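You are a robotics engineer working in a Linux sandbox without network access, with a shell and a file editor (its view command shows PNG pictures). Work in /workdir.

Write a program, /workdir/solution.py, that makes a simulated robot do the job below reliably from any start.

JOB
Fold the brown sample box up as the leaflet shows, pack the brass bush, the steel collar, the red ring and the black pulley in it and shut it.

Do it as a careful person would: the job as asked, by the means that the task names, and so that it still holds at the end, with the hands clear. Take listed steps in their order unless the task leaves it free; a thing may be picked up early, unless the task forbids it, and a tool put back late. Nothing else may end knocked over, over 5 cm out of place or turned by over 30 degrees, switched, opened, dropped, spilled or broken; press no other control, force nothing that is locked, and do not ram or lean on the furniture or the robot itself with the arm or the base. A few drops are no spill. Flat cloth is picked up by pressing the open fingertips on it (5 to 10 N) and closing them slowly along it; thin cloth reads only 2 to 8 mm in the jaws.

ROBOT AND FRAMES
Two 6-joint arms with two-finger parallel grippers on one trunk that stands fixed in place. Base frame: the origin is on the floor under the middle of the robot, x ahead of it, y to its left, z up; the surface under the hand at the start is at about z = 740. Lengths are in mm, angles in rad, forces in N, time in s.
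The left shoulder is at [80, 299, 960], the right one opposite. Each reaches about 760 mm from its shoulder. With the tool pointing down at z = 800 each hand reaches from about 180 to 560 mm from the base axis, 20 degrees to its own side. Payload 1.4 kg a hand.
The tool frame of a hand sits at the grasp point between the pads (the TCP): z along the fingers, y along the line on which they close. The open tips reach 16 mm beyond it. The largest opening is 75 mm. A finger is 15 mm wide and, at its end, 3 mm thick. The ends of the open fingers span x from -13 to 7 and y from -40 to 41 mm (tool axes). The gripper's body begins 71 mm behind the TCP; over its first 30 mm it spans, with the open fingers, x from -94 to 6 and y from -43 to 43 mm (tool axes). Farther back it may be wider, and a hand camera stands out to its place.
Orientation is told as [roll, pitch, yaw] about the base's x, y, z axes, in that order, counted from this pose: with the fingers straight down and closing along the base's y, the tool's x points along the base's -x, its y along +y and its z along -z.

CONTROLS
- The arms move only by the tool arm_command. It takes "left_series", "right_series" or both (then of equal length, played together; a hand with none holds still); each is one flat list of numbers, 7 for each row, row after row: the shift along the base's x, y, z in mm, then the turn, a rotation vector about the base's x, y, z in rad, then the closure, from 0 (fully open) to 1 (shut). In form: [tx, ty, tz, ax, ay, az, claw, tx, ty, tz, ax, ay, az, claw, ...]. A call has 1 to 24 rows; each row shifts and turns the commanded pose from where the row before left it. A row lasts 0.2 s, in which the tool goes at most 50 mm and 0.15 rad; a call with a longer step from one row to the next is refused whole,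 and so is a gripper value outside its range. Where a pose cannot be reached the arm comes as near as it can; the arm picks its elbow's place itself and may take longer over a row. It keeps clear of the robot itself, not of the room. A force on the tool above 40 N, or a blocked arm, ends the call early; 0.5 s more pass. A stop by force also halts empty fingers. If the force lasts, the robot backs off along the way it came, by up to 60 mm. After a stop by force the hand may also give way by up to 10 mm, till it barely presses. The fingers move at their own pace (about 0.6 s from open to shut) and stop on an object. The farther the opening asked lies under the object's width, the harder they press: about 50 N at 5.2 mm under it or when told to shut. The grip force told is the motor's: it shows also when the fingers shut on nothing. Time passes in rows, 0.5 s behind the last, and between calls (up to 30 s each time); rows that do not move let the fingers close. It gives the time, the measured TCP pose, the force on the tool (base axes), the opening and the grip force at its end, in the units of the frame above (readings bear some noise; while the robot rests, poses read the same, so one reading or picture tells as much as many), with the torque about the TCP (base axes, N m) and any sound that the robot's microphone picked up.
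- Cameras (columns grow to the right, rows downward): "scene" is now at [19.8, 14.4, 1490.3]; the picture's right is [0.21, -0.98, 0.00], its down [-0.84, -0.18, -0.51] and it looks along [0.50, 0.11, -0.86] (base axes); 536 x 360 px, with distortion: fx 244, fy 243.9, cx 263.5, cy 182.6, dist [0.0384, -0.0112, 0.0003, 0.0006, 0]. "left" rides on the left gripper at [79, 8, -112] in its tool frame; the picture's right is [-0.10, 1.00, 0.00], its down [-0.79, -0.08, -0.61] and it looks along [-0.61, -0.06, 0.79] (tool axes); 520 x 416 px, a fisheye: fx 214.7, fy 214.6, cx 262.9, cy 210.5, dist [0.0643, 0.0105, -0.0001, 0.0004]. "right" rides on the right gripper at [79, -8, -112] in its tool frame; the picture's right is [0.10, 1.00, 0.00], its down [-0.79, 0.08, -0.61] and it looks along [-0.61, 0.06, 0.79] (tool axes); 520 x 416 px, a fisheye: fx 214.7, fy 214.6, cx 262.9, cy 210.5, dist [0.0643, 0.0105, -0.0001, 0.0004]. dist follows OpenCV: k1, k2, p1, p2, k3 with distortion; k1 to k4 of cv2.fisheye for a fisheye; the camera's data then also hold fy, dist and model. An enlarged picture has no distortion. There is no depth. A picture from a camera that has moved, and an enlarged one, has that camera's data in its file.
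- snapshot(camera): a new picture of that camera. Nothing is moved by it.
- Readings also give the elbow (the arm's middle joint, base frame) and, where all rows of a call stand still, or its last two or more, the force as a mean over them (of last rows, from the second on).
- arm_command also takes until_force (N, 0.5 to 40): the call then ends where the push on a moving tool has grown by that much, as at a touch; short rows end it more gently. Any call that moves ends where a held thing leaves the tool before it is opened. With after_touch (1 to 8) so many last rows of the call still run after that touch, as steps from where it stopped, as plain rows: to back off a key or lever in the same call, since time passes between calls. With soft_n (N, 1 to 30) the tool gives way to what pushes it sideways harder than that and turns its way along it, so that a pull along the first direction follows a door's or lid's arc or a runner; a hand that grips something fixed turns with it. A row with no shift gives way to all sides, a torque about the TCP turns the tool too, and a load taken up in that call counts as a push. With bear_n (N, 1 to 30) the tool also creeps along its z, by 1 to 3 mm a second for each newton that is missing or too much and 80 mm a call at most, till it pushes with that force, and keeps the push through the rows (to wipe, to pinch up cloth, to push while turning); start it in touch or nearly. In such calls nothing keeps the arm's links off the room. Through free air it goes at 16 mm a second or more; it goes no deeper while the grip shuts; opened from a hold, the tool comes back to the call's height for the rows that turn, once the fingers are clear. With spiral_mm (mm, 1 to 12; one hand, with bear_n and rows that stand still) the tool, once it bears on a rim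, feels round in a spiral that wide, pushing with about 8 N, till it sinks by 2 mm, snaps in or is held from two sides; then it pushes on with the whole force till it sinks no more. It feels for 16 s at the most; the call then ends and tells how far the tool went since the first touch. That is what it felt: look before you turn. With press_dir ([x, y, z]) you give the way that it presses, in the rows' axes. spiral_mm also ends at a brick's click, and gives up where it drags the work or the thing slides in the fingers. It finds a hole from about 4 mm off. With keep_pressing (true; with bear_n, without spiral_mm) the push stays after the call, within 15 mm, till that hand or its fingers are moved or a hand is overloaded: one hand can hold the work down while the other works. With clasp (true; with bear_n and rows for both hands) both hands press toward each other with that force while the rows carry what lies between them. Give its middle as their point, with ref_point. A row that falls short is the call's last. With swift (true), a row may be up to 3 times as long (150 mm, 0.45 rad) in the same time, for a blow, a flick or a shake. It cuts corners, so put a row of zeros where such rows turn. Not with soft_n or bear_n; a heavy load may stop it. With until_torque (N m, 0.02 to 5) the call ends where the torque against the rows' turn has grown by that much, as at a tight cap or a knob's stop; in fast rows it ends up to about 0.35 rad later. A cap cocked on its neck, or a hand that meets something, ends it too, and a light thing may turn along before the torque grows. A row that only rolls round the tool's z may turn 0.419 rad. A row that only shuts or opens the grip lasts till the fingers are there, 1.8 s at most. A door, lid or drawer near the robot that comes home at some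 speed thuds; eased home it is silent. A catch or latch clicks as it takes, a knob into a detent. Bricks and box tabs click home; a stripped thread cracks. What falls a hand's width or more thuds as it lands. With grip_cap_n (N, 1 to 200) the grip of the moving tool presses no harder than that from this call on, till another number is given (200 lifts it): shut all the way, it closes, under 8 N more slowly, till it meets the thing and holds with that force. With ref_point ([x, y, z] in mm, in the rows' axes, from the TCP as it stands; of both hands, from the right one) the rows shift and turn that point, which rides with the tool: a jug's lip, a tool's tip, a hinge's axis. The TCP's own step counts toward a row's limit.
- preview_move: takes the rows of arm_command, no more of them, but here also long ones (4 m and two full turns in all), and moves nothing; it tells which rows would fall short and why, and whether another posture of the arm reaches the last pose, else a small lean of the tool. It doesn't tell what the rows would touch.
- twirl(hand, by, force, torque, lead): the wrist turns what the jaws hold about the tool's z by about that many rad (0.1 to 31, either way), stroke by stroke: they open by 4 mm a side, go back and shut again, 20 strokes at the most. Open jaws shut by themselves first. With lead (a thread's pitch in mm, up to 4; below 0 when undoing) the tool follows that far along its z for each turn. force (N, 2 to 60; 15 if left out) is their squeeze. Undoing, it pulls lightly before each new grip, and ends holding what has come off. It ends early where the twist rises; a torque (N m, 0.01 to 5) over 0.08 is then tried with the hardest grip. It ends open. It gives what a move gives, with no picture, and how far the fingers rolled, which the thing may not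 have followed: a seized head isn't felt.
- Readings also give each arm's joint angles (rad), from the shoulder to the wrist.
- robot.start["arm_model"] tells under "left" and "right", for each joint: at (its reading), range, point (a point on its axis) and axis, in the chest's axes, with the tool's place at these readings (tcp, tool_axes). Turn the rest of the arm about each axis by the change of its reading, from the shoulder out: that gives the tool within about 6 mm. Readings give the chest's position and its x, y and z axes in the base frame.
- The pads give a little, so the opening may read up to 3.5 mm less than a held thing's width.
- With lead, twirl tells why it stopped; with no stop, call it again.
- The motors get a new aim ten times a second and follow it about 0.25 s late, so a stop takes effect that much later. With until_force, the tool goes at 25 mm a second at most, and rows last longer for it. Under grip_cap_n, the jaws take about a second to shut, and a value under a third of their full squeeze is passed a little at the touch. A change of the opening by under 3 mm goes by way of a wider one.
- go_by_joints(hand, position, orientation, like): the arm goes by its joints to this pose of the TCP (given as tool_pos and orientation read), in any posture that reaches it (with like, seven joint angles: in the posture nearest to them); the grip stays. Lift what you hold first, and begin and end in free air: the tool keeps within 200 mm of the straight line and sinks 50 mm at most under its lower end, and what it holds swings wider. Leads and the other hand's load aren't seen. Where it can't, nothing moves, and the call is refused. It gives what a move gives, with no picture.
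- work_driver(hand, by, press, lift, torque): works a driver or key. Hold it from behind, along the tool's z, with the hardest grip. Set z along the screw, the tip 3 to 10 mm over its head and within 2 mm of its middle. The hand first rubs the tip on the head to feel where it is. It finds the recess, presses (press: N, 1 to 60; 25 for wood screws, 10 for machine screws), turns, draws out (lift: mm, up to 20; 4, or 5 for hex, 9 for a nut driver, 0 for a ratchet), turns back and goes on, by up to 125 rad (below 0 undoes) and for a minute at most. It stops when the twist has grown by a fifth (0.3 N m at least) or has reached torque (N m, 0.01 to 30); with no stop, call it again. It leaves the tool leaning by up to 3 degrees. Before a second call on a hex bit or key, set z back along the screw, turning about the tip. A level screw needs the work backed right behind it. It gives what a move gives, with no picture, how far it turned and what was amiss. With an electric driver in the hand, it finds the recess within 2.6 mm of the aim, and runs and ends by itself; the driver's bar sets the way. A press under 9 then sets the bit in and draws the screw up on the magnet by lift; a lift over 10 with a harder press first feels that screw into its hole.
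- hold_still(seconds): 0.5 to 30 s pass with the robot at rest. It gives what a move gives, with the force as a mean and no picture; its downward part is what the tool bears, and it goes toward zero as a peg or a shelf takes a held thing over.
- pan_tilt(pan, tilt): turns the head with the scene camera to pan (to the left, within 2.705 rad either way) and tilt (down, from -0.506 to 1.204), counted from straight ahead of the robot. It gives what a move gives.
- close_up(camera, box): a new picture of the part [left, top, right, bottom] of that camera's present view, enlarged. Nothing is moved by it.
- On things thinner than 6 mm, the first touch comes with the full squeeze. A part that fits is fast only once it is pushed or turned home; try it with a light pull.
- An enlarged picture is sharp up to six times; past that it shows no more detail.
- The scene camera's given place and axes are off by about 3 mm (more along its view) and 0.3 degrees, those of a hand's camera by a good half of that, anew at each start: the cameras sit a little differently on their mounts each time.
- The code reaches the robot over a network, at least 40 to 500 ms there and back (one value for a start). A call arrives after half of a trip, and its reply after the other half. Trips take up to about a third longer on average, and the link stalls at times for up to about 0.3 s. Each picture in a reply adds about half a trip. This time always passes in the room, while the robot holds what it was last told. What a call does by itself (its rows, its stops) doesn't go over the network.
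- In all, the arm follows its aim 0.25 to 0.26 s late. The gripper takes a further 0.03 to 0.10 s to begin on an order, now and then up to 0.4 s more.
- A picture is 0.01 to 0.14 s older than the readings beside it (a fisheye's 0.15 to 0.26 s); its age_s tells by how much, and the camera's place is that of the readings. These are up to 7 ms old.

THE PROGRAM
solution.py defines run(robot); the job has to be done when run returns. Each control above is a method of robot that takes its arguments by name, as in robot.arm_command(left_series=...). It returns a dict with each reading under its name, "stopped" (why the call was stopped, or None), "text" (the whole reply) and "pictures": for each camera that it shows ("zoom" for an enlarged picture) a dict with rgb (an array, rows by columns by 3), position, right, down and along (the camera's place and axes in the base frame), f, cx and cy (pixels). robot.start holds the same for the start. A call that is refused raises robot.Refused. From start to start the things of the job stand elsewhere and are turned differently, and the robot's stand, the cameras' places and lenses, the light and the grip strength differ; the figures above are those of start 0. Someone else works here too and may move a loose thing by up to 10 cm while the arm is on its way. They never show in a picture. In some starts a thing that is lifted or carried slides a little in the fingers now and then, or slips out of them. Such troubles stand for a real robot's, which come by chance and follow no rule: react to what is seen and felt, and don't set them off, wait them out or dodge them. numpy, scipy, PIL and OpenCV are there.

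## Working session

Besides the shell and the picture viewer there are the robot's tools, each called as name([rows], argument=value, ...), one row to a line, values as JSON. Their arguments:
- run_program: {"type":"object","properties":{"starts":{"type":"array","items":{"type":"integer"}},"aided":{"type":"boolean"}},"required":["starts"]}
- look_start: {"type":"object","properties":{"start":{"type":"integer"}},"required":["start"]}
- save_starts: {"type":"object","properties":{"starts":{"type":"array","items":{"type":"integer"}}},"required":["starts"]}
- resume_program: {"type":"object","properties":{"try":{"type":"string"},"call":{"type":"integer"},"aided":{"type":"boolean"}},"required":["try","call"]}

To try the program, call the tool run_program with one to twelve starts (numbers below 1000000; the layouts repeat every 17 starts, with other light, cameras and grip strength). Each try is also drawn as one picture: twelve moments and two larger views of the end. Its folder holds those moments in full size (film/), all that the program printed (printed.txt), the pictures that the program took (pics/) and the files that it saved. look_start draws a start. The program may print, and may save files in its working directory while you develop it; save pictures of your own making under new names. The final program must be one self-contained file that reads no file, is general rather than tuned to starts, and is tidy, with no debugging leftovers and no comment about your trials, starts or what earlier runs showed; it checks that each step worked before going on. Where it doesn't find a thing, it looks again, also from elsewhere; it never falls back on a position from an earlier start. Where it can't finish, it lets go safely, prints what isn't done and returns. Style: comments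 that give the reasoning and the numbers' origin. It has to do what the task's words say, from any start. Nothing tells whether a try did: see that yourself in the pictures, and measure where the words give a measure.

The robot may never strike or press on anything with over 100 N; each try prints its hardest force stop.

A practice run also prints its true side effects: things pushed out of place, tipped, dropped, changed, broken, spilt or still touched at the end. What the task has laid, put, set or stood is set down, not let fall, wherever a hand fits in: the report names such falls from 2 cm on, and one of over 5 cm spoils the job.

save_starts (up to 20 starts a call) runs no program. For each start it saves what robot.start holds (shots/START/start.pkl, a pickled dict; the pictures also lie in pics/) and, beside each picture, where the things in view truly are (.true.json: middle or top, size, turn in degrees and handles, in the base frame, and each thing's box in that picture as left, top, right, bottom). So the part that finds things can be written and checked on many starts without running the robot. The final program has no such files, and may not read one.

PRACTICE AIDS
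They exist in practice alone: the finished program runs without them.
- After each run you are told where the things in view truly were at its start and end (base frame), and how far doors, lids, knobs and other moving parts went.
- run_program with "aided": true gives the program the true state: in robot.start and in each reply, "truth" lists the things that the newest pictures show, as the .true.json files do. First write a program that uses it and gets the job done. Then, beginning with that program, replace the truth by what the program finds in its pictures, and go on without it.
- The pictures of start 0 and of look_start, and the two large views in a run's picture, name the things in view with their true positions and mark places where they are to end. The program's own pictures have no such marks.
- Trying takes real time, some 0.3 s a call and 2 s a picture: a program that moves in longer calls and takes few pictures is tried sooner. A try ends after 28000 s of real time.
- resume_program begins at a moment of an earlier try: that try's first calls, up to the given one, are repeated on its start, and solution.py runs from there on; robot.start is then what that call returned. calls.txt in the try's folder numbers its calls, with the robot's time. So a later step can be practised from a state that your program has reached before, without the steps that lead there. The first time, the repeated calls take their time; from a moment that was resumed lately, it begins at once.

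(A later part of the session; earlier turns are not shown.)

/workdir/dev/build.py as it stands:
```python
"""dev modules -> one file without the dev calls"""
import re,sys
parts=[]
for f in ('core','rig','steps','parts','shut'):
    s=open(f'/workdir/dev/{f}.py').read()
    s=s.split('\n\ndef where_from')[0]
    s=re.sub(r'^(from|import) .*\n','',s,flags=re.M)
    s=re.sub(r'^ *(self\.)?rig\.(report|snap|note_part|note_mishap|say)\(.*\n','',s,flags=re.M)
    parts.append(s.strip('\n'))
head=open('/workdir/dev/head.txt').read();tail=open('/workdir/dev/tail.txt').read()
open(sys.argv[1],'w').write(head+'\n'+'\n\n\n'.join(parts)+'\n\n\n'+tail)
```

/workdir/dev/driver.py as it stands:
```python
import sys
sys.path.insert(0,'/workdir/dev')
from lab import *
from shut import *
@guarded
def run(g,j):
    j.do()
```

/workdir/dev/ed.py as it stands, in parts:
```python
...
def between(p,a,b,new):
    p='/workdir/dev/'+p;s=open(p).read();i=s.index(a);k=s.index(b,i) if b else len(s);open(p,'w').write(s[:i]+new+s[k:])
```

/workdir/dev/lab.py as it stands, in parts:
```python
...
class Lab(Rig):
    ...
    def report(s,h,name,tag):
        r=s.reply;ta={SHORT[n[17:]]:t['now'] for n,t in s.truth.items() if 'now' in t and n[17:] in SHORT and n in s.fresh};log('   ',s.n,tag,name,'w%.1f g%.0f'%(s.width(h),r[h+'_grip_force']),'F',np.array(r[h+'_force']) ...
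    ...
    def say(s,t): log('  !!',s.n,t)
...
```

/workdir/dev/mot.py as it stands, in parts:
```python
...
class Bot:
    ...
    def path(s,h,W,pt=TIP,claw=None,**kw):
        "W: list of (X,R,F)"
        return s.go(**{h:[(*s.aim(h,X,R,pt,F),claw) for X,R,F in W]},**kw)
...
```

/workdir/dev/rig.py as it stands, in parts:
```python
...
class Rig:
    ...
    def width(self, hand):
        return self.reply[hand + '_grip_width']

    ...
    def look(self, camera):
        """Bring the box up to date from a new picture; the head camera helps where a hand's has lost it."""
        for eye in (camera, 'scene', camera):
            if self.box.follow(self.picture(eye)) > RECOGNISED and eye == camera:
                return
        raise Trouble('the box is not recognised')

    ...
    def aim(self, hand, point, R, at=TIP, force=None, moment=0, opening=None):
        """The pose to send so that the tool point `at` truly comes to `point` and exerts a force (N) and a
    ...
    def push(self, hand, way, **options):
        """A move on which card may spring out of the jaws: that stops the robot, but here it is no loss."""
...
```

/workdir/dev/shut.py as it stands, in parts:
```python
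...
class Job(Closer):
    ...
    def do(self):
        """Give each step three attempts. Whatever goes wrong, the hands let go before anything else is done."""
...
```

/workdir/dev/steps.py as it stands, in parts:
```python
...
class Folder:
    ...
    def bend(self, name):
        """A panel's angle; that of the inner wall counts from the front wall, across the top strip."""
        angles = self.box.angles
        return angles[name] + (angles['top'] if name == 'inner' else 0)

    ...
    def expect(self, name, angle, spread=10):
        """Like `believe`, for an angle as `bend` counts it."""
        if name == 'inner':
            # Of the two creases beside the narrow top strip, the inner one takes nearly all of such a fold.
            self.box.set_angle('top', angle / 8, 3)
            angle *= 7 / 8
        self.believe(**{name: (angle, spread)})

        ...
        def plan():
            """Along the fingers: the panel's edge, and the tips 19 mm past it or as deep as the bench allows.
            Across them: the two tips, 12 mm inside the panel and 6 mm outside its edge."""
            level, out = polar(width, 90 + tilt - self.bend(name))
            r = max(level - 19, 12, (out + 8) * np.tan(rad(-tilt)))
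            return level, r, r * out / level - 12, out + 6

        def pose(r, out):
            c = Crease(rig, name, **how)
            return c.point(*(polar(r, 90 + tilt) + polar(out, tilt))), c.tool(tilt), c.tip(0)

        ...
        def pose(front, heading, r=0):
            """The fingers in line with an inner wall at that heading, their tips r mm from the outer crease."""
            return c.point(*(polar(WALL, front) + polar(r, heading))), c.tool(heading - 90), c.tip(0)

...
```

```bash
cd /workdir/dev; ls -la *_089.bak *_091.bak; grep -n "def steps" -A16 rig_089.bak; grep -n "def steps" -A16 rig_091.bak; grep -n "def take_hold" -A38 steps_091.bak | tail -18;  grep -n "def move" -A14 rig_089.bak
```

```text
-rw-r--r-- 1 agent agent 26492 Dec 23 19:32 core_089.bak
-rw-r--r-- 1 agent agent 26492 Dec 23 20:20 core_091.bak
-rw-r--r-- 1 agent agent  5765 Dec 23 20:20 lab_091.bak
-rw-r--r-- 1 agent agent 16322 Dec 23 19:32 parts_089.bak
-rw-r--r-- 1 agent agent 16721 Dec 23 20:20 parts_091.bak
-rw-r--r-- 1 agent agent 10712 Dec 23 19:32 rig_089.bak
-rw-r--r-- 1 agent agent 10850 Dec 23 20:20 rig_091.bak
-rw-r--r-- 1 agent agent 14441 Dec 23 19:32 shut_089.bak
-rw-r--r-- 1 agent agent 15457 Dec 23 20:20 shut_091.bak
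-rw-r--r-- 1 agent agent 31078 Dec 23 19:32 steps_089.bak
-rw-r--r-- 1 agent agent 32027 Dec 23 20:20 steps_091.bak
101:    def steps(self, hand, way, step, spin):
102-        """A way cut into aims that lie at most `step` mm and `spin` rad apart."""
103-        (p, R), opening, aims = self.sent[hand], self.opening[hand], []
104-        for p1, R1, opening1 in way:
105-            opening1 = opening if opening1 is None else opening1
106-            swing = to_vector(R1 @ R.T)
107-            n = int(max(1, np.ceil(np.linalg.norm(p1 - p) / step), np.ceil(np.linalg.norm(swing) / spin)))
108-            # The fingers open in step with the way, but shut in one go: only that gives their full squeeze.
109-            first = min(opening1, max(opening, self.width(hand))) if opening1 > opening else opening1
110-            aims += [(p + k * (p1 - p), from_vector(k * swing) @ R, first + k * (opening1 - first))
111-                     for k in np.arange(1, n + 1) / n]
112-            p, R, opening = p1, R1, opening1
113-        return aims
114-
115-    def rows(self, hand, aims):
116-        before = [self.sent[hand], *aims]
117-        return [float(x) for (p1, R1, opening), (p, R, *_) in zip(aims, before)
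101:    def steps(self, hand, way, step, spin):
102-        """A way cut into aims that lie at most `step` mm and `spin` rad apart."""
103-        (p, R), opening, aims = self.sent[hand], self.opening[hand], []
104-        for p1, R1, opening1 in way:
105-            opening1 = opening if opening1 is None else opening1
106-            swing = to_vector(R1 @ R.T)
107-            n = int(max(1, np.ceil(np.linalg.norm(p1 - p) / step), np.ceil(np.linalg.norm(swing) / spin)))
108-            # The fingers open in step with the way, but shut in one go: only that gives their full squeeze.
109-            first = min(opening1, max(opening, self.width(hand))) if opening1 > opening else opening1
110-            aims += [(p + k * (p1 - p), from_vector(k * swing) @ R, first + k * (opening1 - first))
111-                     for k in np.arange(1, n + 1) / n]
112-            p, R, opening = p1, R1, opening1
113-        return aims
114-
115-    def rows(self, hand, aims):
116-        before = [self.sent[hand], *aims]
117-        return [float(x) for (p1, R1, opening), (p, R, *_) in zip(aims, before)
244-        middle = outer - opening / 2
245-        rig.settle(hand, *pose(level + 5, middle), tries=1)
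246-        rig.move({hand: [rig.aim(hand, *pose(r, middle))]}, step=8)
247-        # The edge rises as the panel comes into line and takes the pad along: shut by steps, and rise with it.
248-        rise = 0.6 * (width - level)
249-        rig.push(hand, [rig.aim(hand, *pose(r + rise * k ** 2, middle * (1 - k)), opening=opening * (1 - k) + 4 * k)
250-                        for k in np.linspace(0, 1, 7)[1:]], step=8)
251-        rig.report(hand, name, 'caught')
252-        # Fingers that feel 5 N take that for a hold and squeeze no harder: they have to ease off first.
253-        if rig.reply[hand + '_grip_force'] > 4.5:
254-            rig.push(hand, [(*rig.sent[hand], rig.width(hand) + 5)])
255-        rig.push(hand, [(*rig.sent[hand], 0)])
256-        rig.report(hand, name, 'pinched')
257-        if not 1 < rig.width(hand) < 9:
258-            raise Trouble(f'the {name} is not flat between the fingers')
259-        return r + rise
260-
261-    def overfold(self, hand, name, along=0, top=139):
120:    def move(self, ways, step=45, spin=0.14, **options):
121-        """Send each hand along its way, a list of aims, by at most `step` mm and `spin` rad a row."""
122-        while any(ways.values()):
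123-            ways = {h: self.steps(h, way or [(*self.sent[h], None)], step, spin) for h, way in ways.items()}
124-            count = min(24, max(map(len, ways.values())))
125-            part = {h: (way + way[-1:] * count)[:count] for h, way in ways.items()}
126-            reply = self.call('arm_command', **{h + '_series': self.rows(h, part[h]) for h in ways}, **options)
127-            short = {h: (int(row), float(mm), float(angle)) for h, row, mm, angle in re.findall(SHORT, reply['text'])}
128-            # A row that falls short is the call's last, and the aim stays at the nearest pose within reach.
129-            count = min([count] + [row for row, _, _ in short.values()])
130-            for h in ways:
131-                (p, R, self.opening[h]), (p1, R1) = part[h][count - 1], read_pose(reply, h)
132-                _, mm, angle = short.get(h, (0, 0, 0))
133-                self.sent[h] = p + mm * unit(p1 - p), from_vector(angle * unit(to_vector(R1 @ R.T))) @ R
134-            if 'commanded pose is now the measured' in reply['text']:
```

```bash
cd /workdir/runs; grep -hE "caught|pinched (side|wing|flap|inner)" 089_start12[0-3]/log.txt | cut -c1-130 | head -50; ls 091_start144 | head -20; sed -n 383,392p 091_start144/calls.txt
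```

```text
calls.txt
film
film.png
log.txt
ov002.png
ov003.png
ov007.png
ov010.png
ov026.png
ov029.png
ov045.png
ov048.png
ov064.png
ov067.png
ov068.png
ov072.png
ov074.png
ov077.png
ov079.png
ov090.png
383 697.9 s arm_command
384 698.5 s snapshot
385 700.8 s arm_command
386 701.4 s snapshot
387 703.8 s arm_command
388 705.2 s arm_command
389 707.7 s arm_command
390 709.0 s arm_command
391 710.2 s arm_command
392 711.2 s arm_command
```

```bash
cd /workdir/dev; cp steps.py steps_093.bak; cp shut.py shut_093.bak; cp parts.py parts_093.bak; cp rig.py rig_093.bak; cp core.py core_093.bak
cat > /tmp/e.py <<'E'
from ed import *
between('steps.py',"        # The edge rises as the panel comes into line and takes the pad along: shut by steps","    def overfold",'''        # Shut by steps, or the slanted panel would strike the pad upward.
        rig.push(hand, [rig.aim(hand, *pose(r, middle * (1 - k)), opening=opening * (1 - k) + 4 * k)
                        for k in np.linspace(0, 1, 7)[1:]], step=8)
        rig.report(hand, name, 'caught')
        # Fingers that feel 5 N take that for a hold and squeeze no harder till they have eased off. A panel that
        # stood within 30 degrees of their line stays between them meanwhile; a flatter one might spring out.
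        if rig.reply[hand + '_grip_force'] > 4.5 and level > 0.86 * width:
            rig.push(hand, [(*rig.sent[hand], rig.width(hand) + 5)])
        # The edge rises as it comes into line and takes the pad along. The hand follows only now that it has bitten.
        r += 0.6 * (width - level)
        rig.push(hand, [rig.aim(hand, *pose(r, 0), opening=0)] * 2, step=4)
        rig.report(hand, name, 'pinched')
        if 1 < rig.width(hand) < 9:
            return r
        rig.say('lost ' + name)
        rig.push(hand, [(*rig.sent[hand], opening), rig.aim(hand, *pose(level + 30, middle))], step=15)
        self.expect(name, self.bend(name))
        rig.look(hand)
        return None

''')
E
cat ed.py; PYTHONPATH=.:$PYTHONPATH python3 /tmp/e.py; sed -n 301,350p steps.py
cat > ../solution.py <<'E'
import sys
sys.path.insert(0,'/workdir/dev')
from lab import *
from shut import *
@guarded
def run(g,j):
    p=j.plan();j.plan=lambda:[p[0],p[1],p[4]]
    j.do()
E
```

```text
def sub(p,a,b,n=1):
    p='/workdir/dev/'+p;s=open(p).read();assert s.count(a)==n,(p,a,s.count(a));open(p,'w').write(s.replace(a,b))
def between(p,a,b,new):
    p='/workdir/dev/'+p;s=open(p).read();i=s.index(a);k=s.index(b,i) if b else len(s);open(p,'w').write(s[:i]+new+s[k:])
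    def take_hold(self, hand, name, how, tilt):
        """Straddle a raised panel and shut on it, which brings it into line with the fingers.
        Returns how far from the crease the fingertips hold it; None if a close look finds it too low."""
        rig, width = self.rig, self.span(name)

        def plan():
            """Along the fingers: the panel's edge, and the tips 19 mm past it or as deep as the bench allows.
            Across them: the two tips, 12 mm inside the panel and 6 mm outside its edge."""
            level, out = polar(width, 90 + tilt - self.bend(name))
            r = max(level - 19, 12, (out + 8) * np.tan(rad(-tilt)))
            return level, r, r * out / level - 12, out + 6

        def pose(r, out):
            c = Crease(rig, name, **how)
            return c.point(*(polar(r, 90 + tilt) + polar(out, tilt))), c.tool(tilt), c.tip(0)

        level, r, inner, outer = plan()
        opening = outer - inner + 4
        rig.travel(hand, *pose(level + 20, outer - opening / 2), opening)
        rig.look(hand)
        level, r, inner, outer = plan()
        if level - r < 9:
            return None
        middle = outer - opening / 2
        rig.settle(hand, *pose(level + 5, middle), tries=1)
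        rig.move({hand: [rig.aim(hand, *pose(r, middle))]}, step=8)
        # Shut by steps, or the slanted panel would strike the pad upward.
        rig.push(hand, [rig.aim(hand, *pose(r, middle * (1 - k)), opening=opening * (1 - k) + 4 * k)
                        for k in np.linspace(0, 1, 7)[1:]], step=8)
        rig.report(hand, name, 'caught')
        # Fingers that feel 5 N take that for a hold and squeeze no harder till they have eased off. A panel that
        # stood within 30 degrees of their line stays between them meanwhile; a flatter one might spring out.
        if rig.reply[hand + '_grip_force'] > 4.5 and level > 0.86 * width:
            rig.push(hand, [(*rig.sent[hand], rig.width(hand) + 5)])
        # The edge rises as it comes into line and takes the pad along. The hand follows only now that it has bitten.
        r += 0.6 * (width - level)
        rig.push(hand, [rig.aim(hand, *pose(r, 0), opening=0)] * 2, step=4)
        rig.report(hand, name, 'pinched')
        if 1 < rig.width(hand) < 9:
            return r
        rig.say('lost ' + name)
        rig.push(hand, [(*rig.sent[hand], opening), rig.aim(hand, *pose(level + 30, middle))], step=15)
        self.expect(name, self.bend(name))
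        rig.look(hand)
        return None

    def overfold(self, hand, name, along):
        """Pinch a raised panel and bend it to 139 degrees, just short of its stop, so that it stays upright."""
        rig, most = self.rig, 139
        # The wrist bends only so far away from the robot. Where it runs out, the box is drawn nearer meanwhile.
```

```bash
cd /workdir; cp dev/driver.py solution.py
```

```text
(no output)
```

run_program(starts=[213,215,216,217,218,219,220,144], aided=true)

```text
start 213: the program ran to its end; ended at 1266 s after 740 calls; force stops 1, the hardest at 40 N; side effects: none; picture: runs/094_start213/film.png
truly, at the start (base frame, mm): brown sample box middle [445.0, 135.0, 741.0], turned 178.0 degrees; brass bush middle [498.0, 405.0, 750.0], turned -80.0 degrees; brown sample box inside top [445.0, 133.0, 743.0], turned 178.0 degrees; steel collar middle [606.0, -277.0, 748.0], turned -62.0 degrees; red ring middle [363.0, -305.0, 749.0], turned 108.0 degrees; black pulley middle [575.0, 349.0, 749.0], turned -104.0 degrees; brown sample box right lid wing middle [334.0, -61.0, 741.0], turned to 0.0 degrees (shut 90.0, open 0.0); brown sample box lid middle [440.0, -61.0, 741.0], turned to 0.0 degrees (shut 90.0, open 0.0); brown sample box lid flap middle [437.0, -152.0, 741.0], turned to 0.0 degrees (shut 90.0, open 0.0); brown sample box right back ear middle [327.0, 38.0, 741.0], turned to 0.0 degrees (shut 90.0, open 0.0); brown sample box right side middle [329.0, 138.0, 741.0], turned to 0.0 degrees (shut 90.0, open 0.0); brown sample box back wall middle [442.0, 34.0, 741.0], turned to -0.0 degrees (shut 90.0, open 0.0); brown sample box right front ear middle [332.0, 240.0, 741.0], turned to -0.0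 degrees (shut 90.0, open 0.0); brown sample box left lid wing middle [545.0, -67.0, 741.0], turned to 0.0 degrees (shut 90.0, open 0.0); brown sample box front wall middle [448.0, 236.0, 741.0], turned to -0.0 degrees (shut 90.0, open 0.0); brown sample box wall top middle [448.0, 263.0, 741.0], turned to -0.0 degrees (shut 90.0, open 0.0)
truly, at the end (base frame, mm): brown sample box middle [400.0, 12.0, 741.0], turned 175.0 degrees; brown sample box inside top [400.0, 10.0, 743.0], turned 175.0 degrees; brown sample box wall top middle [407.0, 85.0, 790.0], turned to 79.6 degrees (shut 90.0, open 0.0); brown sample box right back ear middle [329.0, -55.0, 766.0], turned to 90.6 degrees (shut 90.0, open 0.0); brown sample box front wall middle [407.0, 88.0, 766.0], turned to 89.5 degrees (shut 90.0, open 0.0); brown sample box inner wall middle [406.0, 81.0, 767.0], turned to 99.4 degrees (shut 90.0, open 0.0); brown sample box back wall middle [394.0, -64.0, 766.0], turned to 90.5 degrees (shut 90.0, open 0.0); brown sample box right side middle [309.0, 20.0, 766.0], turned to 89.5 degrees (shut 90.0, open 0.0); brown sample box right lid wing middle [313.0, 17.0, 768.0], turned to 87.8 degrees (shut 90.0, open 0.0); brown sample box lid middle [400.0, 7.0, 786.0], turned to 92.2 degrees (shut 90.0, open 0.0); brown sample box left side middle [492.0, 4.0, 766.0], turned to 89.5 degrees (shut 90.0, open 0.0)
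truly, parts that move: brown sample box right lid wing turns from 90 (shut) to 0 (open) degrees: 0 at the start, 0 to 129.8 on the way, 87.8 at the end; brown sample box lid turns from 90 (shut) to 0 (open) degrees: 0 at the start, -1.7 to 92.2 on the way, 92.2 at the end; brown sample box lid flap turns from 90 (shut) to 0 (open) degrees: 0 at the start, 0 to 139.3 on the way, 88.2 at the end; brown sample box right back ear turns from 90 (shut) to 0 (open) degrees: 0 at the start, -4.5 to 134.7 on the way, 90.6 at the end; brown sample box right side turns from 90 (shut) to 0 (open) degrees: 0 at the start, 0 to 137.6 on the way, 89.5 at the end; brown sample box back wall turns from 90 (shut) to 0 (open) degrees: -0 at the start, -1.8 to 90.5 on the way, 90.5 at the end; brown sample box right front ear turns from 90 (shut) to 0 (open) degrees: -0 at the start, -4.4 to 137.5 on the way, 89.6 at the end; brown sample box left lid wing turns from 90 (shut) to 0 (open) degrees: 0 at the start, 0 to 139 on the way, 87.8 at the end
The box is folded, packed and shut.

start 215: the program ran to its end; ended at 1169 s after 733 calls; force stops 0; side effects: none; picture: runs/094_start215/film.png
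truly, at the start (base frame, mm): brown sample box middle [439.0, -64.0, 741.0], turned 21.0 degrees; brass bush middle [475.0, 361.0, 750.0], turned -2.0 degrees; brown sample box inside top [438.0, -62.0, 743.0], turned 21.0 degrees; steel collar middle [533.0, -351.0, 748.0], turned -146.0 degrees; red ring middle [325.0, -337.0, 749.0], turned 52.0 degrees; black pulley middle [552.0, 215.0, 749.0], turned -129.0 degrees; brown sample box left front ear middle [367.0, -201.0, 741.0], turned to -0.0 degrees (shut 90.0, open 0.0); brown sample box left side middle [331.0, -105.0, 741.0], turned to 0.0 degrees (shut 90.0, open 0.0); brown sample box front wall middle [474.0, -158.0, 741.0], turned to -0.0 degrees (shut 90.0, open 0.0); brown sample box wall top middle [484.0, -184.0, 741.0], turned to -0.0 degrees (shut 90.0, open 0.0); brown sample box inner wall middle [493.0, -209.0, 741.0], turned to 0.0 degrees (shut 90.0, open 0.0); brown sample box left back ear middle [296.0, -11.0, 741.0], turned to 0.0 degrees (shut 90.0, open 0.0); brown sample box back wall middle [404.0, 30.0, 741.0], turned to -0.0 degrees (shut 90.0, open 0.0); brown sample box right front ear middle [583.0, -119.0, 741.0], turned to -0.0 degrees (shut 90.0, open 0.0); brown sample box lid flap middle [338.0, 205.0, 741.0], turned to 0.0 degrees (shut 90.0, open 0.0); brown sample box right side middle [547.0, -23.0, 741.0], turned to 0.0 degrees (shut 90.0, open 0.0)
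truly, at the end (base frame, mm): brown sample box middle [396.0, -12.0, 741.0], turned 4.0 degrees; brown sample box wall top middle [401.0, -85.0, 790.0], turned to 79.9 degrees (shut 90.0, open 0.0); brown sample box front wall middle [401.0, -88.0, 766.0], turned to 89.5 degrees (shut 90.0, open 0.0); brown sample box inner wall middle [401.0, -81.0, 767.0], turned to 99.1 degrees (shut 90.0, open 0.0); brown sample box left back ear middle [327.0, 57.0, 766.0], turned to 89.6 degrees (shut 90.0, open 0.0); brown sample box back wall middle [391.0, 65.0, 766.0], turned to 90.0 degrees (shut 90.0, open 0.0); brown sample box left side middle [305.0, -18.0, 766.0], turned to 89.5 degrees (shut 90.0, open 0.0); brown sample box left lid wing middle [309.0, -15.0, 768.0], turned to 87.8 degrees (shut 90.0, open 0.0); brown sample box lid middle [396.0, -7.0, 786.0], turned to 92.6 degrees (shut 90.0, open 0.0); brown sample box right side middle [488.0, -6.0, 766.0], turned to 89.5 degrees (shut 90.0, open 0.0)
truly, parts that move: brown sample box left front ear turns from 90 (shut) to 0 (open) degrees: -0 at the start, -4.3 to 137.5 on the way, 89.6 at the end; brown sample box left side turns from 90 (shut) to 0 (open) degrees: 0 at the start, 0 to 137.6 on the way, 89.5 at the end; brown sample box front wall turns from 90 (shut) to 0 (open) degrees: -0 at the start, -0.2 to 91.8 on the way, 89.5 at the end; brown sample box wall top turns from 90 (shut) to 0 (open) degrees: -0 at the start, -0.1 to 100.5 on the way, 79.9 at the end; brown sample box inner wall turns from 90 (shut) to 0 (open) degrees: 0 at the start, 0 to 109.7 on the way, 99.1 at the end; brown sample box left back ear turns from 90 (shut) to 0 (open) degrees: 0 at the start, -4.5 to 135.5 on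 the way, 89.6 at the end; brown sample box back wall turns from 90 (shut) to 0 (open) degrees: -0 at the start, -1 to 90.5 on the way, 90 at the end; brown sample box right front ear turns from 90 (shut) to 0 (open) degrees: -0 at the start, -4.9 to 137.8 on the way, 89.6 at the end
The box is folded, packed and shut.

start 216: the program ran to its end; ended at 1154 s after 647 calls; force stops 1, the hardest at 40 N; side effects: none; picture: runs/094_start216/film.png
truly, at the start (base frame, mm): brown sample box middle [492.0, 115.0, 741.0], turned 167.0 degrees; brass bush middle [693.0, 299.0, 750.0], turned 97.0 degrees; brown sample box inside top [492.0, 114.0, 743.0], turned 167.0 degrees; steel collar middle [492.0, -300.0, 748.0], turned 174.0 degrees; red ring middle [341.0, -250.0, 749.0], turned -98.0 degrees; black pulley middle [354.0, 354.0, 749.0], turned -39.0 degrees; brown sample box right lid wing middle [344.0, -54.0, 741.0], turned to 0.0 degrees (shut 90.0, open 0.0); brown sample box lid flap middle [426.0, -164.0, 741.0], turned to 0.0 degrees (shut 90.0, open 0.0); brown sample box lid middle [447.0, -76.0, 741.0], turned to 0.0 degrees (shut 90.0, open 0.0); brown sample box right back ear middle [357.0, 44.0, 741.0], turned to 0.0 degrees (shut 90.0, open 0.0); brown sample box back wall middle [469.0, 17.0, 741.0], turned to -0.0 degrees (shut 90.0, open 0.0); brown sample box right front ear middle [403.0, 242.0, 741.0], turned to -0.0 degrees (shut 90.0, open 0.0); brown sample box right side middle [379.0, 142.0, 741.0], turned to 0.0 degrees (shut 90.0, open 0.0); brown sample box left lid wing middle [549.0, -103.0, 741.0], turned to 0.0 degrees (shut 90.0, open 0.0); brown sample box front wall middle [515.0, 213.0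, 741.0], turned to -0.0 degrees (shut 90.0, open 0.0); brown sample box wall top middle [522.0, 240.0, 741.0], turned to -0.0 degrees (shut 90.0, open 0.0)
truly, at the end (base frame, mm): brown sample box wall top middle [406.0, 82.0, 790.0], turned to 78.9 degrees (shut 90.0, open 0.0); brown sample box front wall middle [406.0, 86.0, 766.0], turned to 89.5 degrees (shut 90.0, open 0.0); brown sample box inner wall middle [406.0, 79.0, 767.0], turned to 100.1 degrees (shut 90.0, open 0.0); brown sample box back wall middle [391.0, -67.0, 766.0], turned to 90.5 degrees (shut 90.0, open 0.0); brown sample box right side middle [308.0, 18.0, 766.0], turned to 89.5 degrees (shut 90.0, open 0.0); brown sample box right lid wing middle [311.0, 15.0, 768.0], turned to 87.8 degrees (shut 90.0, open 0.0); brown sample box lid middle [398.0, 5.0, 786.0], turned to 92.2 degrees (shut 90.0, open 0.0); brown sample box left side middle [490.0, 0.0, 766.0], turned to 89.5 degrees (shut 90.0, open 0.0)
truly, parts that move: brown sample box right lid wing turns from 90 (shut) to 0 (open) degrees: 0 at the start, 0 to 129 on the way, 87.8 at the end; brown sample box lid flap turns from 90 (shut) to 0 (open) degrees: 0 at the start, 0 to 139.3 on the way, 88.1 at the end; brown sample box lid turns from 90 (shut) to 0 (open) degrees: 0 at the start, -1.8 to 92.2 on the way, 92.2 at the end; brown sample box right back ear turns from 90 (shut) to 0 (open) degrees: 0 at the start, -1.1 to 135.5 on the way, 90 at the end; brown sample box back wall turns from 90 (shut) to 0 (open) degrees: -0 at the start, -1.8 to 90.5 on the way, 90.5 at the end; brown sample box right front ear turns from 90 (shut) to 0 (open) degrees: -0 at the start, -1.1 to 136.8 on the way, 89.6 at the end; brown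 sample box right side turns from 90 (shut) to 0 (open) degrees: 0 at the start, 0 to 134.2 on the way, 89.5 at the end; brown sample box left lid wing turns from 90 (shut) to 0 (open) degrees: 0 at the start, 0 to 138.2 on the way, 87.8 at the end
The box is folded, packed and shut.

start 217: the program ran to its end; ended at 1081 s after 663 calls; force stops 0; side effects: none; picture: runs/094_start217/film.png
truly, at the start (base frame, mm): brown sample box middle [436.0, 118.0, 741.0], turned 173.0 degrees; brass bush middle [571.0, 396.0, 750.0], turned -47.0 degrees; brown sample box inside top [436.0, 116.0, 743.0], turned 173.0 degrees; steel collar middle [401.0, -210.0, 748.0], turned 13.0 degrees; red ring middle [431.0, -289.0, 749.0], turned 101.0 degrees; black pulley middle [316.0, 464.0, 749.0], turned -133.0 degrees; brown sample box right lid wing middle [308.0, -68.0, 741.0], turned to 0.0 degrees (shut 90.0, open 0.0); brown sample box right back ear middle [309.0, 32.0, 741.0], turned to 0.0 degrees (shut 90.0, open 0.0); brown sample box lid middle [413.0, -77.0, 741.0], turned to 0.0 degrees (shut 90.0, open 0.0); brown sample box right side middle [321.0, 131.0, 741.0], turned to 0.0 degrees (shut 90.0, open 0.0); brown sample box right front ear middle [333.0, 233.0, 741.0], turned to -0.0 degrees (shut 90.0, open 0.0); brown sample box back wall middle [424.0, 18.0, 741.0], turned to -0.0 degrees (shut 90.0, open 0.0); brown sample box lid flap middle [403.0, -167.0, 741.0], turned to 0.0 degrees (shut 90.0, open 0.0); brown sample box front wall middle [447.0, 218.0, 741.0], turned to -0.0 degrees (shut 90.0, open 0.0); brown sample box wall top middle [450.0, 245.0, 741.0], turned to -0.0 degrees (shut 90.0, open 0.0); brown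 sample box inner wall middle [454.0, 272.0, 741.0], turned to 0.0 degrees (shut 90.0, open 0.0)
truly, at the end (base frame, mm): brown sample box wall top middle [397.0, 81.0, 790.0], turned to 79.0 degrees (shut 90.0, open 0.0); brown sample box front wall middle [397.0, 85.0, 766.0], turned to 89.5 degrees (shut 90.0, open 0.0); brown sample box inner wall middle [397.0, 78.0, 767.0], turned to 100.0 degrees (shut 90.0, open 0.0); brown sample box back wall middle [390.0, -68.0, 766.0], turned to 90.4 degrees (shut 90.0, open 0.0); brown sample box right side middle [302.0, 12.0, 766.0], turned to 89.5 degrees (shut 90.0, open 0.0); brown sample box right lid wing middle [306.0, 9.0, 768.0], turned to 87.8 degrees (shut 90.0, open 0.0); brown sample box lid middle [393.0, 3.0, 786.0], turned to 92.3 degrees (shut 90.0, open 0.0); brown sample box left side middle [485.0, 4.0, 766.0], turned to 89.5 degrees (shut 90.0, open 0.0)
truly, parts that move: brown sample box right lid wing turns from 90 (shut) to 0 (open) degrees: 0 at the start, 0 to 139.1 on the way, 87.8 at the end; brown sample box right back ear turns from 90 (shut) to 0 (open) degrees: 0 at the start, -5 to 135 on the way, 89.8 at the end; brown sample box lid turns from 90 (shut) to 0 (open) degrees: 0 at the start, -1.8 to 92.3 on the way, 92.3 at the end; brown sample box right side turns from 90 (shut) to 0 (open) degrees: 0 at the start, 0 to 137.9 on the way, 89.5 at the end; brown sample box right front ear turns from 90 (shut) to 0 (open) degrees: -0 at the start, -4.8 to 137.9 on the way, 89.6 at the end; brown sample box back wall turns from 90 (shut) to 0 (open) degrees: -0 at the start, -1.5 to 90.5 on the way, 90.4 at the end; brown sample box lid flap turns from 90 (shut) to 0 (open) degrees: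 0 at the start, -0.1 to 139.5 on the way, 88 at the end; brown sample box front wall turns from 90 (shut) to 0 (open) degrees: -0 at the start, -0.3 to 91 on the way, 89.5 at the end
The box is folded, packed and shut.

start 218: the program ran to its end; ended at 1162 s after 694 calls; force stops 0; side effects: none; picture: runs/094_start218/film.png
truly, at the start (base frame, mm): brown sample box middle [423.0, 72.0, 741.0], turned -178.0 degrees; brass bush middle [537.0, 364.0, 750.0], turned 80.0 degrees; brown sample box inside top [423.0, 71.0, 743.0], turned -178.0 degrees; steel collar middle [529.0, -229.0, 748.0], turned -144.0 degrees; red ring middle [476.0, -354.0, 749.0], turned 84.0 degrees; black pulley middle [382.0, 372.0, 749.0], turned -6.0 degrees; brown sample box right front ear middle [303.0, 170.0, 741.0], turned to -0.0 degrees (shut 90.0, open 0.0); brown sample box wall top middle [418.0, 200.0, 741.0], turned to -0.0 degrees (shut 90.0, open 0.0); brown sample box front wall middle [419.0, 173.0, 741.0], turned to -0.0 degrees (shut 90.0, open 0.0); brown sample box inner wall middle [416.0, 227.0, 741.0], turned to 0.0 degrees (shut 90.0, open 0.0); brown sample box right side middle [307.0, 68.0, 741.0], turned to 0.0 degrees (shut 90.0, open 0.0); brown sample box right back ear middle [311.0, -32.0, 741.0], turned to 0.0 degrees (shut 90.0, open 0.0); brown sample box left front ear middle [534.0, 179.0, 741.0], turned to -0.0 degrees (shut 90.0, open 0.0); brown sample box right lid wing middle [326.0, -131.0, 741.0], turned to 0.0 degrees (shut 90.0, open 0.0); brown sample box left side middle [538.0, 77.0, 741.0], turned to 0.0 degrees (shut 90.0, open 0.0); brown sample box back wall middle [427.0, -28.0, 741.0], turned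 to -0.0 degrees (shut 90.0, open 0.0)
truly, at the end (base frame, mm): brown sample box inside top [406.0, 0.0, 743.0], turned 178.0 degrees; brown sample box wall top middle [409.0, 75.0, 790.0], turned to 78.8 degrees (shut 90.0, open 0.0); brown sample box front wall middle [409.0, 78.0, 766.0], turned to 89.5 degrees (shut 90.0, open 0.0); brown sample box inner wall middle [409.0, 71.0, 767.0], turned to 100.2 degrees (shut 90.0, open 0.0); brown sample box back wall middle [403.0, -75.0, 766.0], turned to 90.5 degrees (shut 90.0, open 0.0); brown sample box right side middle [314.0, 5.0, 766.0], turned to 89.5 degrees (shut 90.0, open 0.0); brown sample box right lid wing middle [318.0, 2.0, 768.0], turned to 87.8 degrees (shut 90.0, open 0.0); brown sample box lid middle [406.0, -3.0, 786.0], turned to 92.1 degrees (shut 90.0, open 0.0); brown sample box left side middle [498.0, -2.0, 766.0], turned to 89.5 degrees (shut 90.0, open 0.0); box leaflet middle [683.0, 68.0, 873.0], turned -93.0 degrees
truly, parts that move: brown sample box right front ear turns from 90 (shut) to 0 (open) degrees: -0 at the start, -5.3 to 137.3 on the way, 89.6 at the end; brown sample box wall top turns from 90 (shut) to 0 (open) degrees: -0 at the start, -0.3 to 96.5 on the way, 78.8 at the end; brown sample box front wall turns from 90 (shut) to 0 (open) degrees: -0 at the start, -0.4 to 91.2 on the way, 89.5 at the end; brown sample box inner wall turns from 90 (shut) to 0 (open) degrees: 0 at the start, 0 to 108.6 on the way, 100.2 at the end; brown sample box right side turns from 90 (shut) to 0 (open) degrees: 0 at the start, 0 to 138.2 on the way, 89.5 at the end; brown sample box right back ear turns from 90 (shut) to 0 (open) degrees: 0 at the start, -5.5 to 135.7 on the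 way, 91.3 at the end; brown sample box left front ear turns from 90 (shut) to 0 (open) degrees: -0 at the start, -5.2 to 137 on the way, 89.6 at the end; brown sample box right lid wing turns from 90 (shut) to 0 (open) degrees: 0 at the start, 0 to 139.4 on the way, 87.8 at the end
The box is folded, packed and shut.

start 219: the program ran to its end; ended at 1137 s after 703 calls; force stops 0; side effects: none; picture: runs/094_start219/film.png
truly, at the start (base frame, mm): brown sample box middle [485.0, 173.0, 741.0], turned -175.0 degrees; brass bush middle [681.0, 447.0, 750.0], turned -39.0 degrees; brown sample box inside top [485.0, 171.0, 743.0], turned -175.0 degrees; steel collar middle [643.0, -302.0, 748.0], turned -54.0 degrees; red ring middle [458.0, -229.0, 749.0], turned -38.0 degrees; black pulley middle [592.0, 480.0, 749.0], turned 89.0 degrees; brown sample box right front ear middle [361.0, 264.0, 741.0], turned to -0.0 degrees (shut 90.0, open 0.0); brown sample box inner wall middle [471.0, 327.0, 741.0], turned to 0.0 degrees (shut 90.0, open 0.0); brown sample box wall top middle [473.0, 301.0, 741.0], turned to -0.0 degrees (shut 90.0, open 0.0); brown sample box front wall middle [476.0, 273.0, 741.0], turned to -0.0 degrees (shut 90.0, open 0.0); brown sample box right side middle [370.0, 162.0, 741.0], turned to 0.0 degrees (shut 90.0, open 0.0); brown sample box right back ear middle [379.0, 63.0, 741.0], turned to 0.0 degrees (shut 90.0, open 0.0); brown sample box left front ear middle [591.0, 286.0, 741.0], turned to -0.0 degrees (shut 90.0, open 0.0); brown sample box back wall middle [494.0, 73.0, 741.0], turned to -0.0 degrees (shut 90.0, open 0.0); brown sample box left side middle [600.0, 184.0, 741.0], turned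 to 0.0 degrees (shut 90.0, open 0.0); brown sample box right lid wing middle [399.0, -35.0, 741.0], turned to 0.0 degrees (shut 90.0, open 0.0)
truly, at the end (base frame, mm): brown sample box inside top [396.0, 13.0, 743.0], turned 175.0 degrees; brown sample box wall top middle [402.0, 87.0, 790.0], turned to 79.9 degrees (shut 90.0, open 0.0); brown sample box front wall middle [402.0, 91.0, 766.0], turned to 89.5 degrees (shut 90.0, open 0.0); brown sample box inner wall middle [401.0, 84.0, 767.0], turned to 99.1 degrees (shut 90.0, open 0.0); brown sample box back wall middle [389.0, -62.0, 766.0], turned to 90.5 degrees (shut 90.0, open 0.0); brown sample box right side middle [304.0, 22.0, 766.0], turned to 89.6 degrees (shut 90.0, open 0.0); brown sample box right lid wing middle [308.0, 19.0, 768.0], turned to 87.8 degrees (shut 90.0, open 0.0); brown sample box lid middle [395.0, 10.0, 786.0], turned to 92.1 degrees (shut 90.0, open 0.0); brown sample box left side middle [487.0, 7.0, 766.0], turned to 89.6 degrees (shut 90.0, open 0.0)
truly, parts that move: brown sample box right front ear turns from 90 (shut) to 0 (open) degrees: -0 at the start, -4.6 to 137.9 on the way, 89.6 at the end; brown sample box inner wall turns from 90 (shut) to 0 (open) degrees: 0 at the start, -1.3 to 109.6 on the way, 99.1 at the end; brown sample box wall top turns from 90 (shut) to 0 (open) degrees: -0 at the start, -0.2 to 97.2 on the way, 79.9 at the end; brown sample box front wall turns from 90 (shut) to 0 (open) degrees: -0 at the start, -0.3 to 91.9 on the way, 89.5 at the end; brown sample box right side turns from 90 (shut) to 0 (open) degrees: 0 at the start, 0 to 137.8 on the way, 89.6 at the end; brown sample box right back ear turns from 90 (shut) to 0 (open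) degrees: 0 at the start, -4.8 to 135.2 on the way, 92.1 at the end; brown sample box left front ear turns from 90 (shut) to 0 (open) degrees: -0 at the start, -5.7 to 137.5 on the way, 89.6 at the end; brown sample box back wall turns from 90 (shut) to 0 (open) degrees: -0 at the start, -2 to 90.6 on the way, 90.5 at the end
The box is folded, packed and shut.

start 220: the program ran to its end; ended at 1161 s after 618 calls; force stops 0; side effects: none; picture: runs/094_start220/film.png
truly, at the start (base frame, mm): brown sample box middle [337.0, 34.0, 741.0], turned 156.0 degrees; brass bush middle [426.0, 267.0, 750.0], turned -120.0 degrees; brown sample box inside top [336.0, 32.0, 743.0], turned 156.0 degrees; steel collar middle [414.0, -435.0, 748.0], turned 108.0 degrees; red ring middle [373.0, -348.0, 749.0], turned 89.0 degrees; black pulley middle [232.0, 271.0, 749.0], turned -57.0 degrees; brown sample box lid middle [257.0, -146.0, 741.0], turned to 0.0 degrees (shut 90.0, open 0.0); brown sample box left lid wing middle [352.0, -191.0, 741.0], turned to 0.0 degrees (shut 90.0, open 0.0); brown sample box back wall middle [296.0, -58.0, 741.0], turned to -0.0 degrees (shut 90.0, open 0.0); brown sample box left back ear middle [401.0, -105.0, 741.0], turned to 0.0 degrees (shut 90.0, open 0.0); brown sample box right front ear middle [273.0, 174.0, 741.0], turned to -0.0 degrees (shut 90.0, open 0.0); brown sample box front wall middle [378.0, 126.0, 741.0], turned to -0.0 degrees (shut 90.0, open 0.0); brown sample box lid flap middle [220.0, -229.0, 741.0], turned to 0.0 degrees (shut 90.0, open 0.0); brown sample box wall top middle [389.0, 151.0, 741.0], turned to -0.0 degrees (shut 90.0, open 0.0); brown sample box right side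 middle [231.0, 81.0, 741.0], turned to 0.0 degrees (shut 90.0, open 0.0); brown sample box inner wall middle [400.0, 175.0, 741.0], turned to 0.0 degrees (shut 90.0, open 0.0)
truly, at the end (base frame, mm): brown sample box wall top middle [402.0, 83.0, 790.0], turned to 79.6 degrees (shut 90.0, open 0.0); brown sample box front wall middle [402.0, 87.0, 766.0], turned to 89.5 degrees (shut 90.0, open 0.0); brown sample box inner wall middle [402.0, 79.0, 767.0], turned to 99.4 degrees (shut 90.0, open 0.0); brown sample box back wall middle [394.0, -66.0, 766.0], turned to 90.5 degrees (shut 90.0, open 0.0); brown sample box right side middle [306.0, 15.0, 766.0], turned to 89.6 degrees (shut 90.0, open 0.0); brown sample box right lid wing middle [310.0, 12.0, 768.0], turned to 87.8 degrees (shut 90.0, open 0.0); brown sample box lid middle [398.0, 5.0, 786.0], turned to 92.1 degrees (shut 90.0, open 0.0); brown sample box left side middle [490.0, 5.0, 766.0], turned to 89.6 degrees (shut 90.0, open 0.0)
truly, parts that move: brown sample box lid turns from 90 (shut) to 0 (open) degrees: 0 at the start, -1.9 to 92.1 on the way, 92.1 at the end; brown sample box left lid wing turns from 90 (shut) to 0 (open) degrees: 0 at the start, 0 to 141.9 on the way, 87.8 at the end; brown sample box back wall turns from 90 (shut) to 0 (open) degrees: -0 at the start, -1.8 to 90.6 on the way, 90.5 at the end; brown sample box left back ear turns from 90 (shut) to 0 (open) degrees: 0 at the start, -6.2 to 136.5 on the way, 91.8 at the end; brown sample box right front ear turns from 90 (shut) to 0 (open) degrees: -0 at the start, -6 to 137 on the way, 89.6 at the end; brown sample box front wall turns from 90 (shut) to 0 (open) degrees: -0 at the start, -0.3 to 91.9 on the way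, 89.5 at the end; brown sample box lid flap turns from 90 (shut) to 0 (open) degrees: 0 at the start, 0 to 139.6 on the way, 88.2 at the end; brown sample box wall top turns from 90 (shut) to 0 (open) degrees: -0 at the start, -0.1 to 98 on the way, 79.6 at the end
The box is folded, packed and shut.

start 144: the program ran to its end; ended at 1238 s after 673 calls; force stops 0; side effects: none; picture: runs/094_start144/film.png
truly, at the start (base frame, mm): brown sample box middle [317.0, 218.0, 741.0], turned 179.0 degrees; brass bush middle [292.0, 491.0, 750.0], turned -33.0 degrees; brown sample box inside top [317.0, 217.0, 743.0], turned 179.0 degrees; steel collar middle [443.0, -172.0, 748.0], turned -105.0 degrees; red ring middle [325.0, -188.0, 749.0], turned -96.0 degrees; black pulley middle [549.0, 380.0, 749.0], turned -53.0 degrees; brown sample box lid middle [312.0, 22.0, 741.0], turned to 0.0 degrees (shut 90.0, open 0.0); brown sample box lid flap middle [310.0, -69.0, 741.0], turned to 0.0 degrees (shut 90.0, open 0.0); brown sample box right lid wing middle [207.0, 22.0, 741.0], turned to 0.0 degrees (shut 90.0, open 0.0); brown sample box back wall middle [314.0, 118.0, 741.0], turned to -0.0 degrees (shut 90.0, open 0.0); brown sample box left lid wing middle [417.0, 17.0, 741.0], turned to 0.0 degrees (shut 90.0, open 0.0); brown sample box right back ear middle [199.0, 121.0, 741.0], turned to 0.0 degrees (shut 90.0, open 0.0); brown sample box front wall middle [319.0, 319.0, 741.0], turned to -0.0 degrees (shut 90.0, open 0.0); brown sample box wall top middle [320.0, 346.0, 741.0], turned to -0.0 degrees (shut 90.0, open 0.0); brown sample box right front ear middle [204.0, 323.0, 741.0], turned to -0.0 degrees (shut 90.0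, open 0.0); brown sample box right side middle [201.0, 221.0, 741.0], turned to 0.0 degrees (shut 90.0, open 0.0)
truly, at the end (base frame, mm): brown sample box inside top [391.0, 0.0, 743.0], turned 178.0 degrees; brown sample box wall top middle [394.0, 75.0, 790.0], turned to 79.9 degrees (shut 90.0, open 0.0); brown sample box front wall middle [394.0, 78.0, 766.0], turned to 89.5 degrees (shut 90.0, open 0.0); brown sample box inner wall middle [394.0, 71.0, 767.0], turned to 99.1 degrees (shut 90.0, open 0.0); brown sample box back wall middle [388.0, -75.0, 766.0], turned to 90.4 degrees (shut 90.0, open 0.0); brown sample box right side middle [299.0, 5.0, 766.0], turned to 89.5 degrees (shut 90.0, open 0.0); brown sample box right lid wing middle [303.0, 3.0, 768.0], turned to 87.8 degrees (shut 90.0, open 0.0); brown sample box lid middle [391.0, -3.0, 786.0], turned to 92.3 degrees (shut 90.0, open 0.0); brown sample box left side middle [482.0, -2.0, 766.0], turned to 89.5 degrees (shut 90.0, open 0.0); box leaflet middle [714.0, 170.0, 873.0], turned -90.0 degrees
truly, parts that move: brown sample box lid turns from 90 (shut) to 0 (open) degrees: 0 at the start, -1.6 to 92.3 on the way, 92.3 at the end; brown sample box lid flap turns from 90 (shut) to 0 (open) degrees: 0 at the start, 0 to 140 on the way, 88 at the end; brown sample box right lid wing turns from 90 (shut) to 0 (open) degrees: 0 at the start, 0 to 139.6 on the way, 87.8 at the end; brown sample box back wall turns from 90 (shut) to 0 (open) degrees: -0 at the start, -1.7 to 90.5 on the way, 90.4 at the end; brown sample box left lid wing turns from 90 (shut) to 0 (open) degrees: 0 at the start, 0 to 138.4 on the way, 87.8 at the end; brown sample box right back ear turns from 90 (shut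) to 0 (open) degrees: 0 at the start, -3.5 to 134.7 on the way, 89.8 at the end; brown sample box front wall turns from 90 (shut) to 0 (open) degrees: -0 at the start, -0.5 to 92.3 on the way, 89.5 at the end; brown sample box wall top turns from 90 (shut) to 0 (open) degrees: -0 at the start, -0.1 to 97.1 on the way, 79.9 at the end
The box is folded, packed and shut.
```

```bash
cd /workdir; python3 dev/build.py solution.py; cd runs; grep -E "TROUBLE|lost |40 N" 094_*/log.txt | cut -c1-200; echo; for d in 094_*; do grep -E "(caught|pinched|over) (side|wing|flap|inner)" $d/log.txt | awk -v d=${d: -3} '{t=$2; if(t=="caught"){printf "\n%s %s %s:",d,$1,$3}; a=""; for(i=1;i<=NF;i++) if ($i ~ /^(s[+-]|w[+-]|fl|in)=/) a=$i; printf " | %s %s %s %s",t,$4,$5,a}'; done | awk '{ok=1; if ($0 ~ /caught w[0-4]\./ && $0 ~ /pinched w2\./) ok=0; if (ok) print}'
```

```text
094_start213/log.txt:   > 105 stopped in row 1 (left hand): the force on the tool passed its limit at 40 N (the readings are from after the stop); the commanded pose is now the measured one
094_start213/log.txt:  !! 106 TROUBLE Trouble('stopped in row 1 (left hand): the force on the tool passed its limit at 40 N (the readings are from after the stop); the commanded pose is now the meas @
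094_start213/log.txt:  !! 474 lost wing-
094_start215/log.txt:  !! 491 lost wing+
094_start216/log.txt:   > 91 stopped in row 5 (left hand): the force on the tool passed its limit at 40 N (the readings are from after the stop); the commanded pose is now the measured one
094_start216/log.txt:  !! 91 TROUBLE Trouble('stopped in row 5 (left hand): the force on the tool passed its limit at 40 N (the readings are from after the stop); the commanded pose is now the meas @ 


144 125 side+: | caught w3.9 g6 s+=82.2 | pinched w4.2 g8 s+=82.4 | over w2.0 g59 s+=136.9
213 138 side+: | caught w4.3 g6 s+=80.9 | pinched w1.9 g58 s+=86.0 | over w1.9 g58 s+=137.6
213 223 side-: | caught w4.8 g10 s-=82.0 | pinched w4.6 g8 s-=82.7 | over w2.1 g58 s-=138.5
213 473 wing-: | caught w4.2 g0 w-=34.4 | pinched w0.0 g44 w-=34.4
213 506 wing-: | caught w5.0 g8 w-=78.1 | pinched w5.0 g9 w-=78.1 | over w1.9 g58 w-=139.0
213 556 flap: | caught w4.2 g7 fl=80.3 | pinched w4.2 g8 fl=80.3 | over w1.9 g58 fl=139.3
215 121 side-: | caught w4.8 g6 s-=79.7 | pinched w4.8 g5 s-=81.2 | over w2.1 g55 s-=137.6
215 461 wing+: | caught w4.8 g7 w+=47.3 | pinched w4.6 g6 w+=49.4 | over w0.0 g42 w+=21.5
215 490 wing+: | caught w3.8 g0 w+=36.1 | pinched w0.0 g42 w+=36.1
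215 498 wing+: | caught w4.2 g15 w+=77.9 | pinched w4.0 g13 w+=79.8 | over w2.7 g6 w+=138.4
216 186 side-: | caught w4.3 g7 s-=83.0 | pinched w4.3 g7 s-=83.3 | over w2.1 g51 s-=138.1
217 167 side-: | caught w5.2 g6 s-=81.1 | pinched w5.2 g6 s-=81.1 | over w2.2 g53 s-=137.9
217 414 wing-: | caught w4.3 g6 w-=84.8 | pinched w4.3 g6 w-=84.8 | over w2.0 g53 w-=139.2
217 474 flap: | caught w5.0 g0 fl=86.2 | pinched w2.0 g52 fl=90.2
218 120 side+: | caught w4.2 g5 s+=83.4 | pinched w1.9 g60 s+=88.5 | over w1.9 g60 s+=138.2
218 166 side-: | caught w3.8 g1 s-=87.6 | pinched w1.9 g61 s-=90.1 | over w2.3 g60 s-=138.2
218 261 inner: | caught w2.3 g51 in=37.9 | pinched w1.9 g60 in=35.1
218 377 wing+: | caught w4.2 g8 w+=80.3 | pinched w4.2 g8 w+=82.0 | over w1.9 g60 w+=139.4
218 461 wing-: | caught w8.7 g6 w-=71.4 | pinched w2.3 g30 w-=90.5 | over w2.3 g31 w-=139.7
218 508 flap: | caught w4.6 g7 fl=78.8 | pinched w4.6 g8 fl=78.4 | over w1.9 g60 fl=139.1
220 326 wing+: | caught w4.4 g10 w+=77.1 | pinched w4.4 g11 w+=77.6 | over w3.4 g5 w+=133.1
220 372 wing-: | caught w4.8 g7 w-=81.6 | pinched w4.8 g6 w-=81.5 | over w2.0 g53 w-=141.9
```

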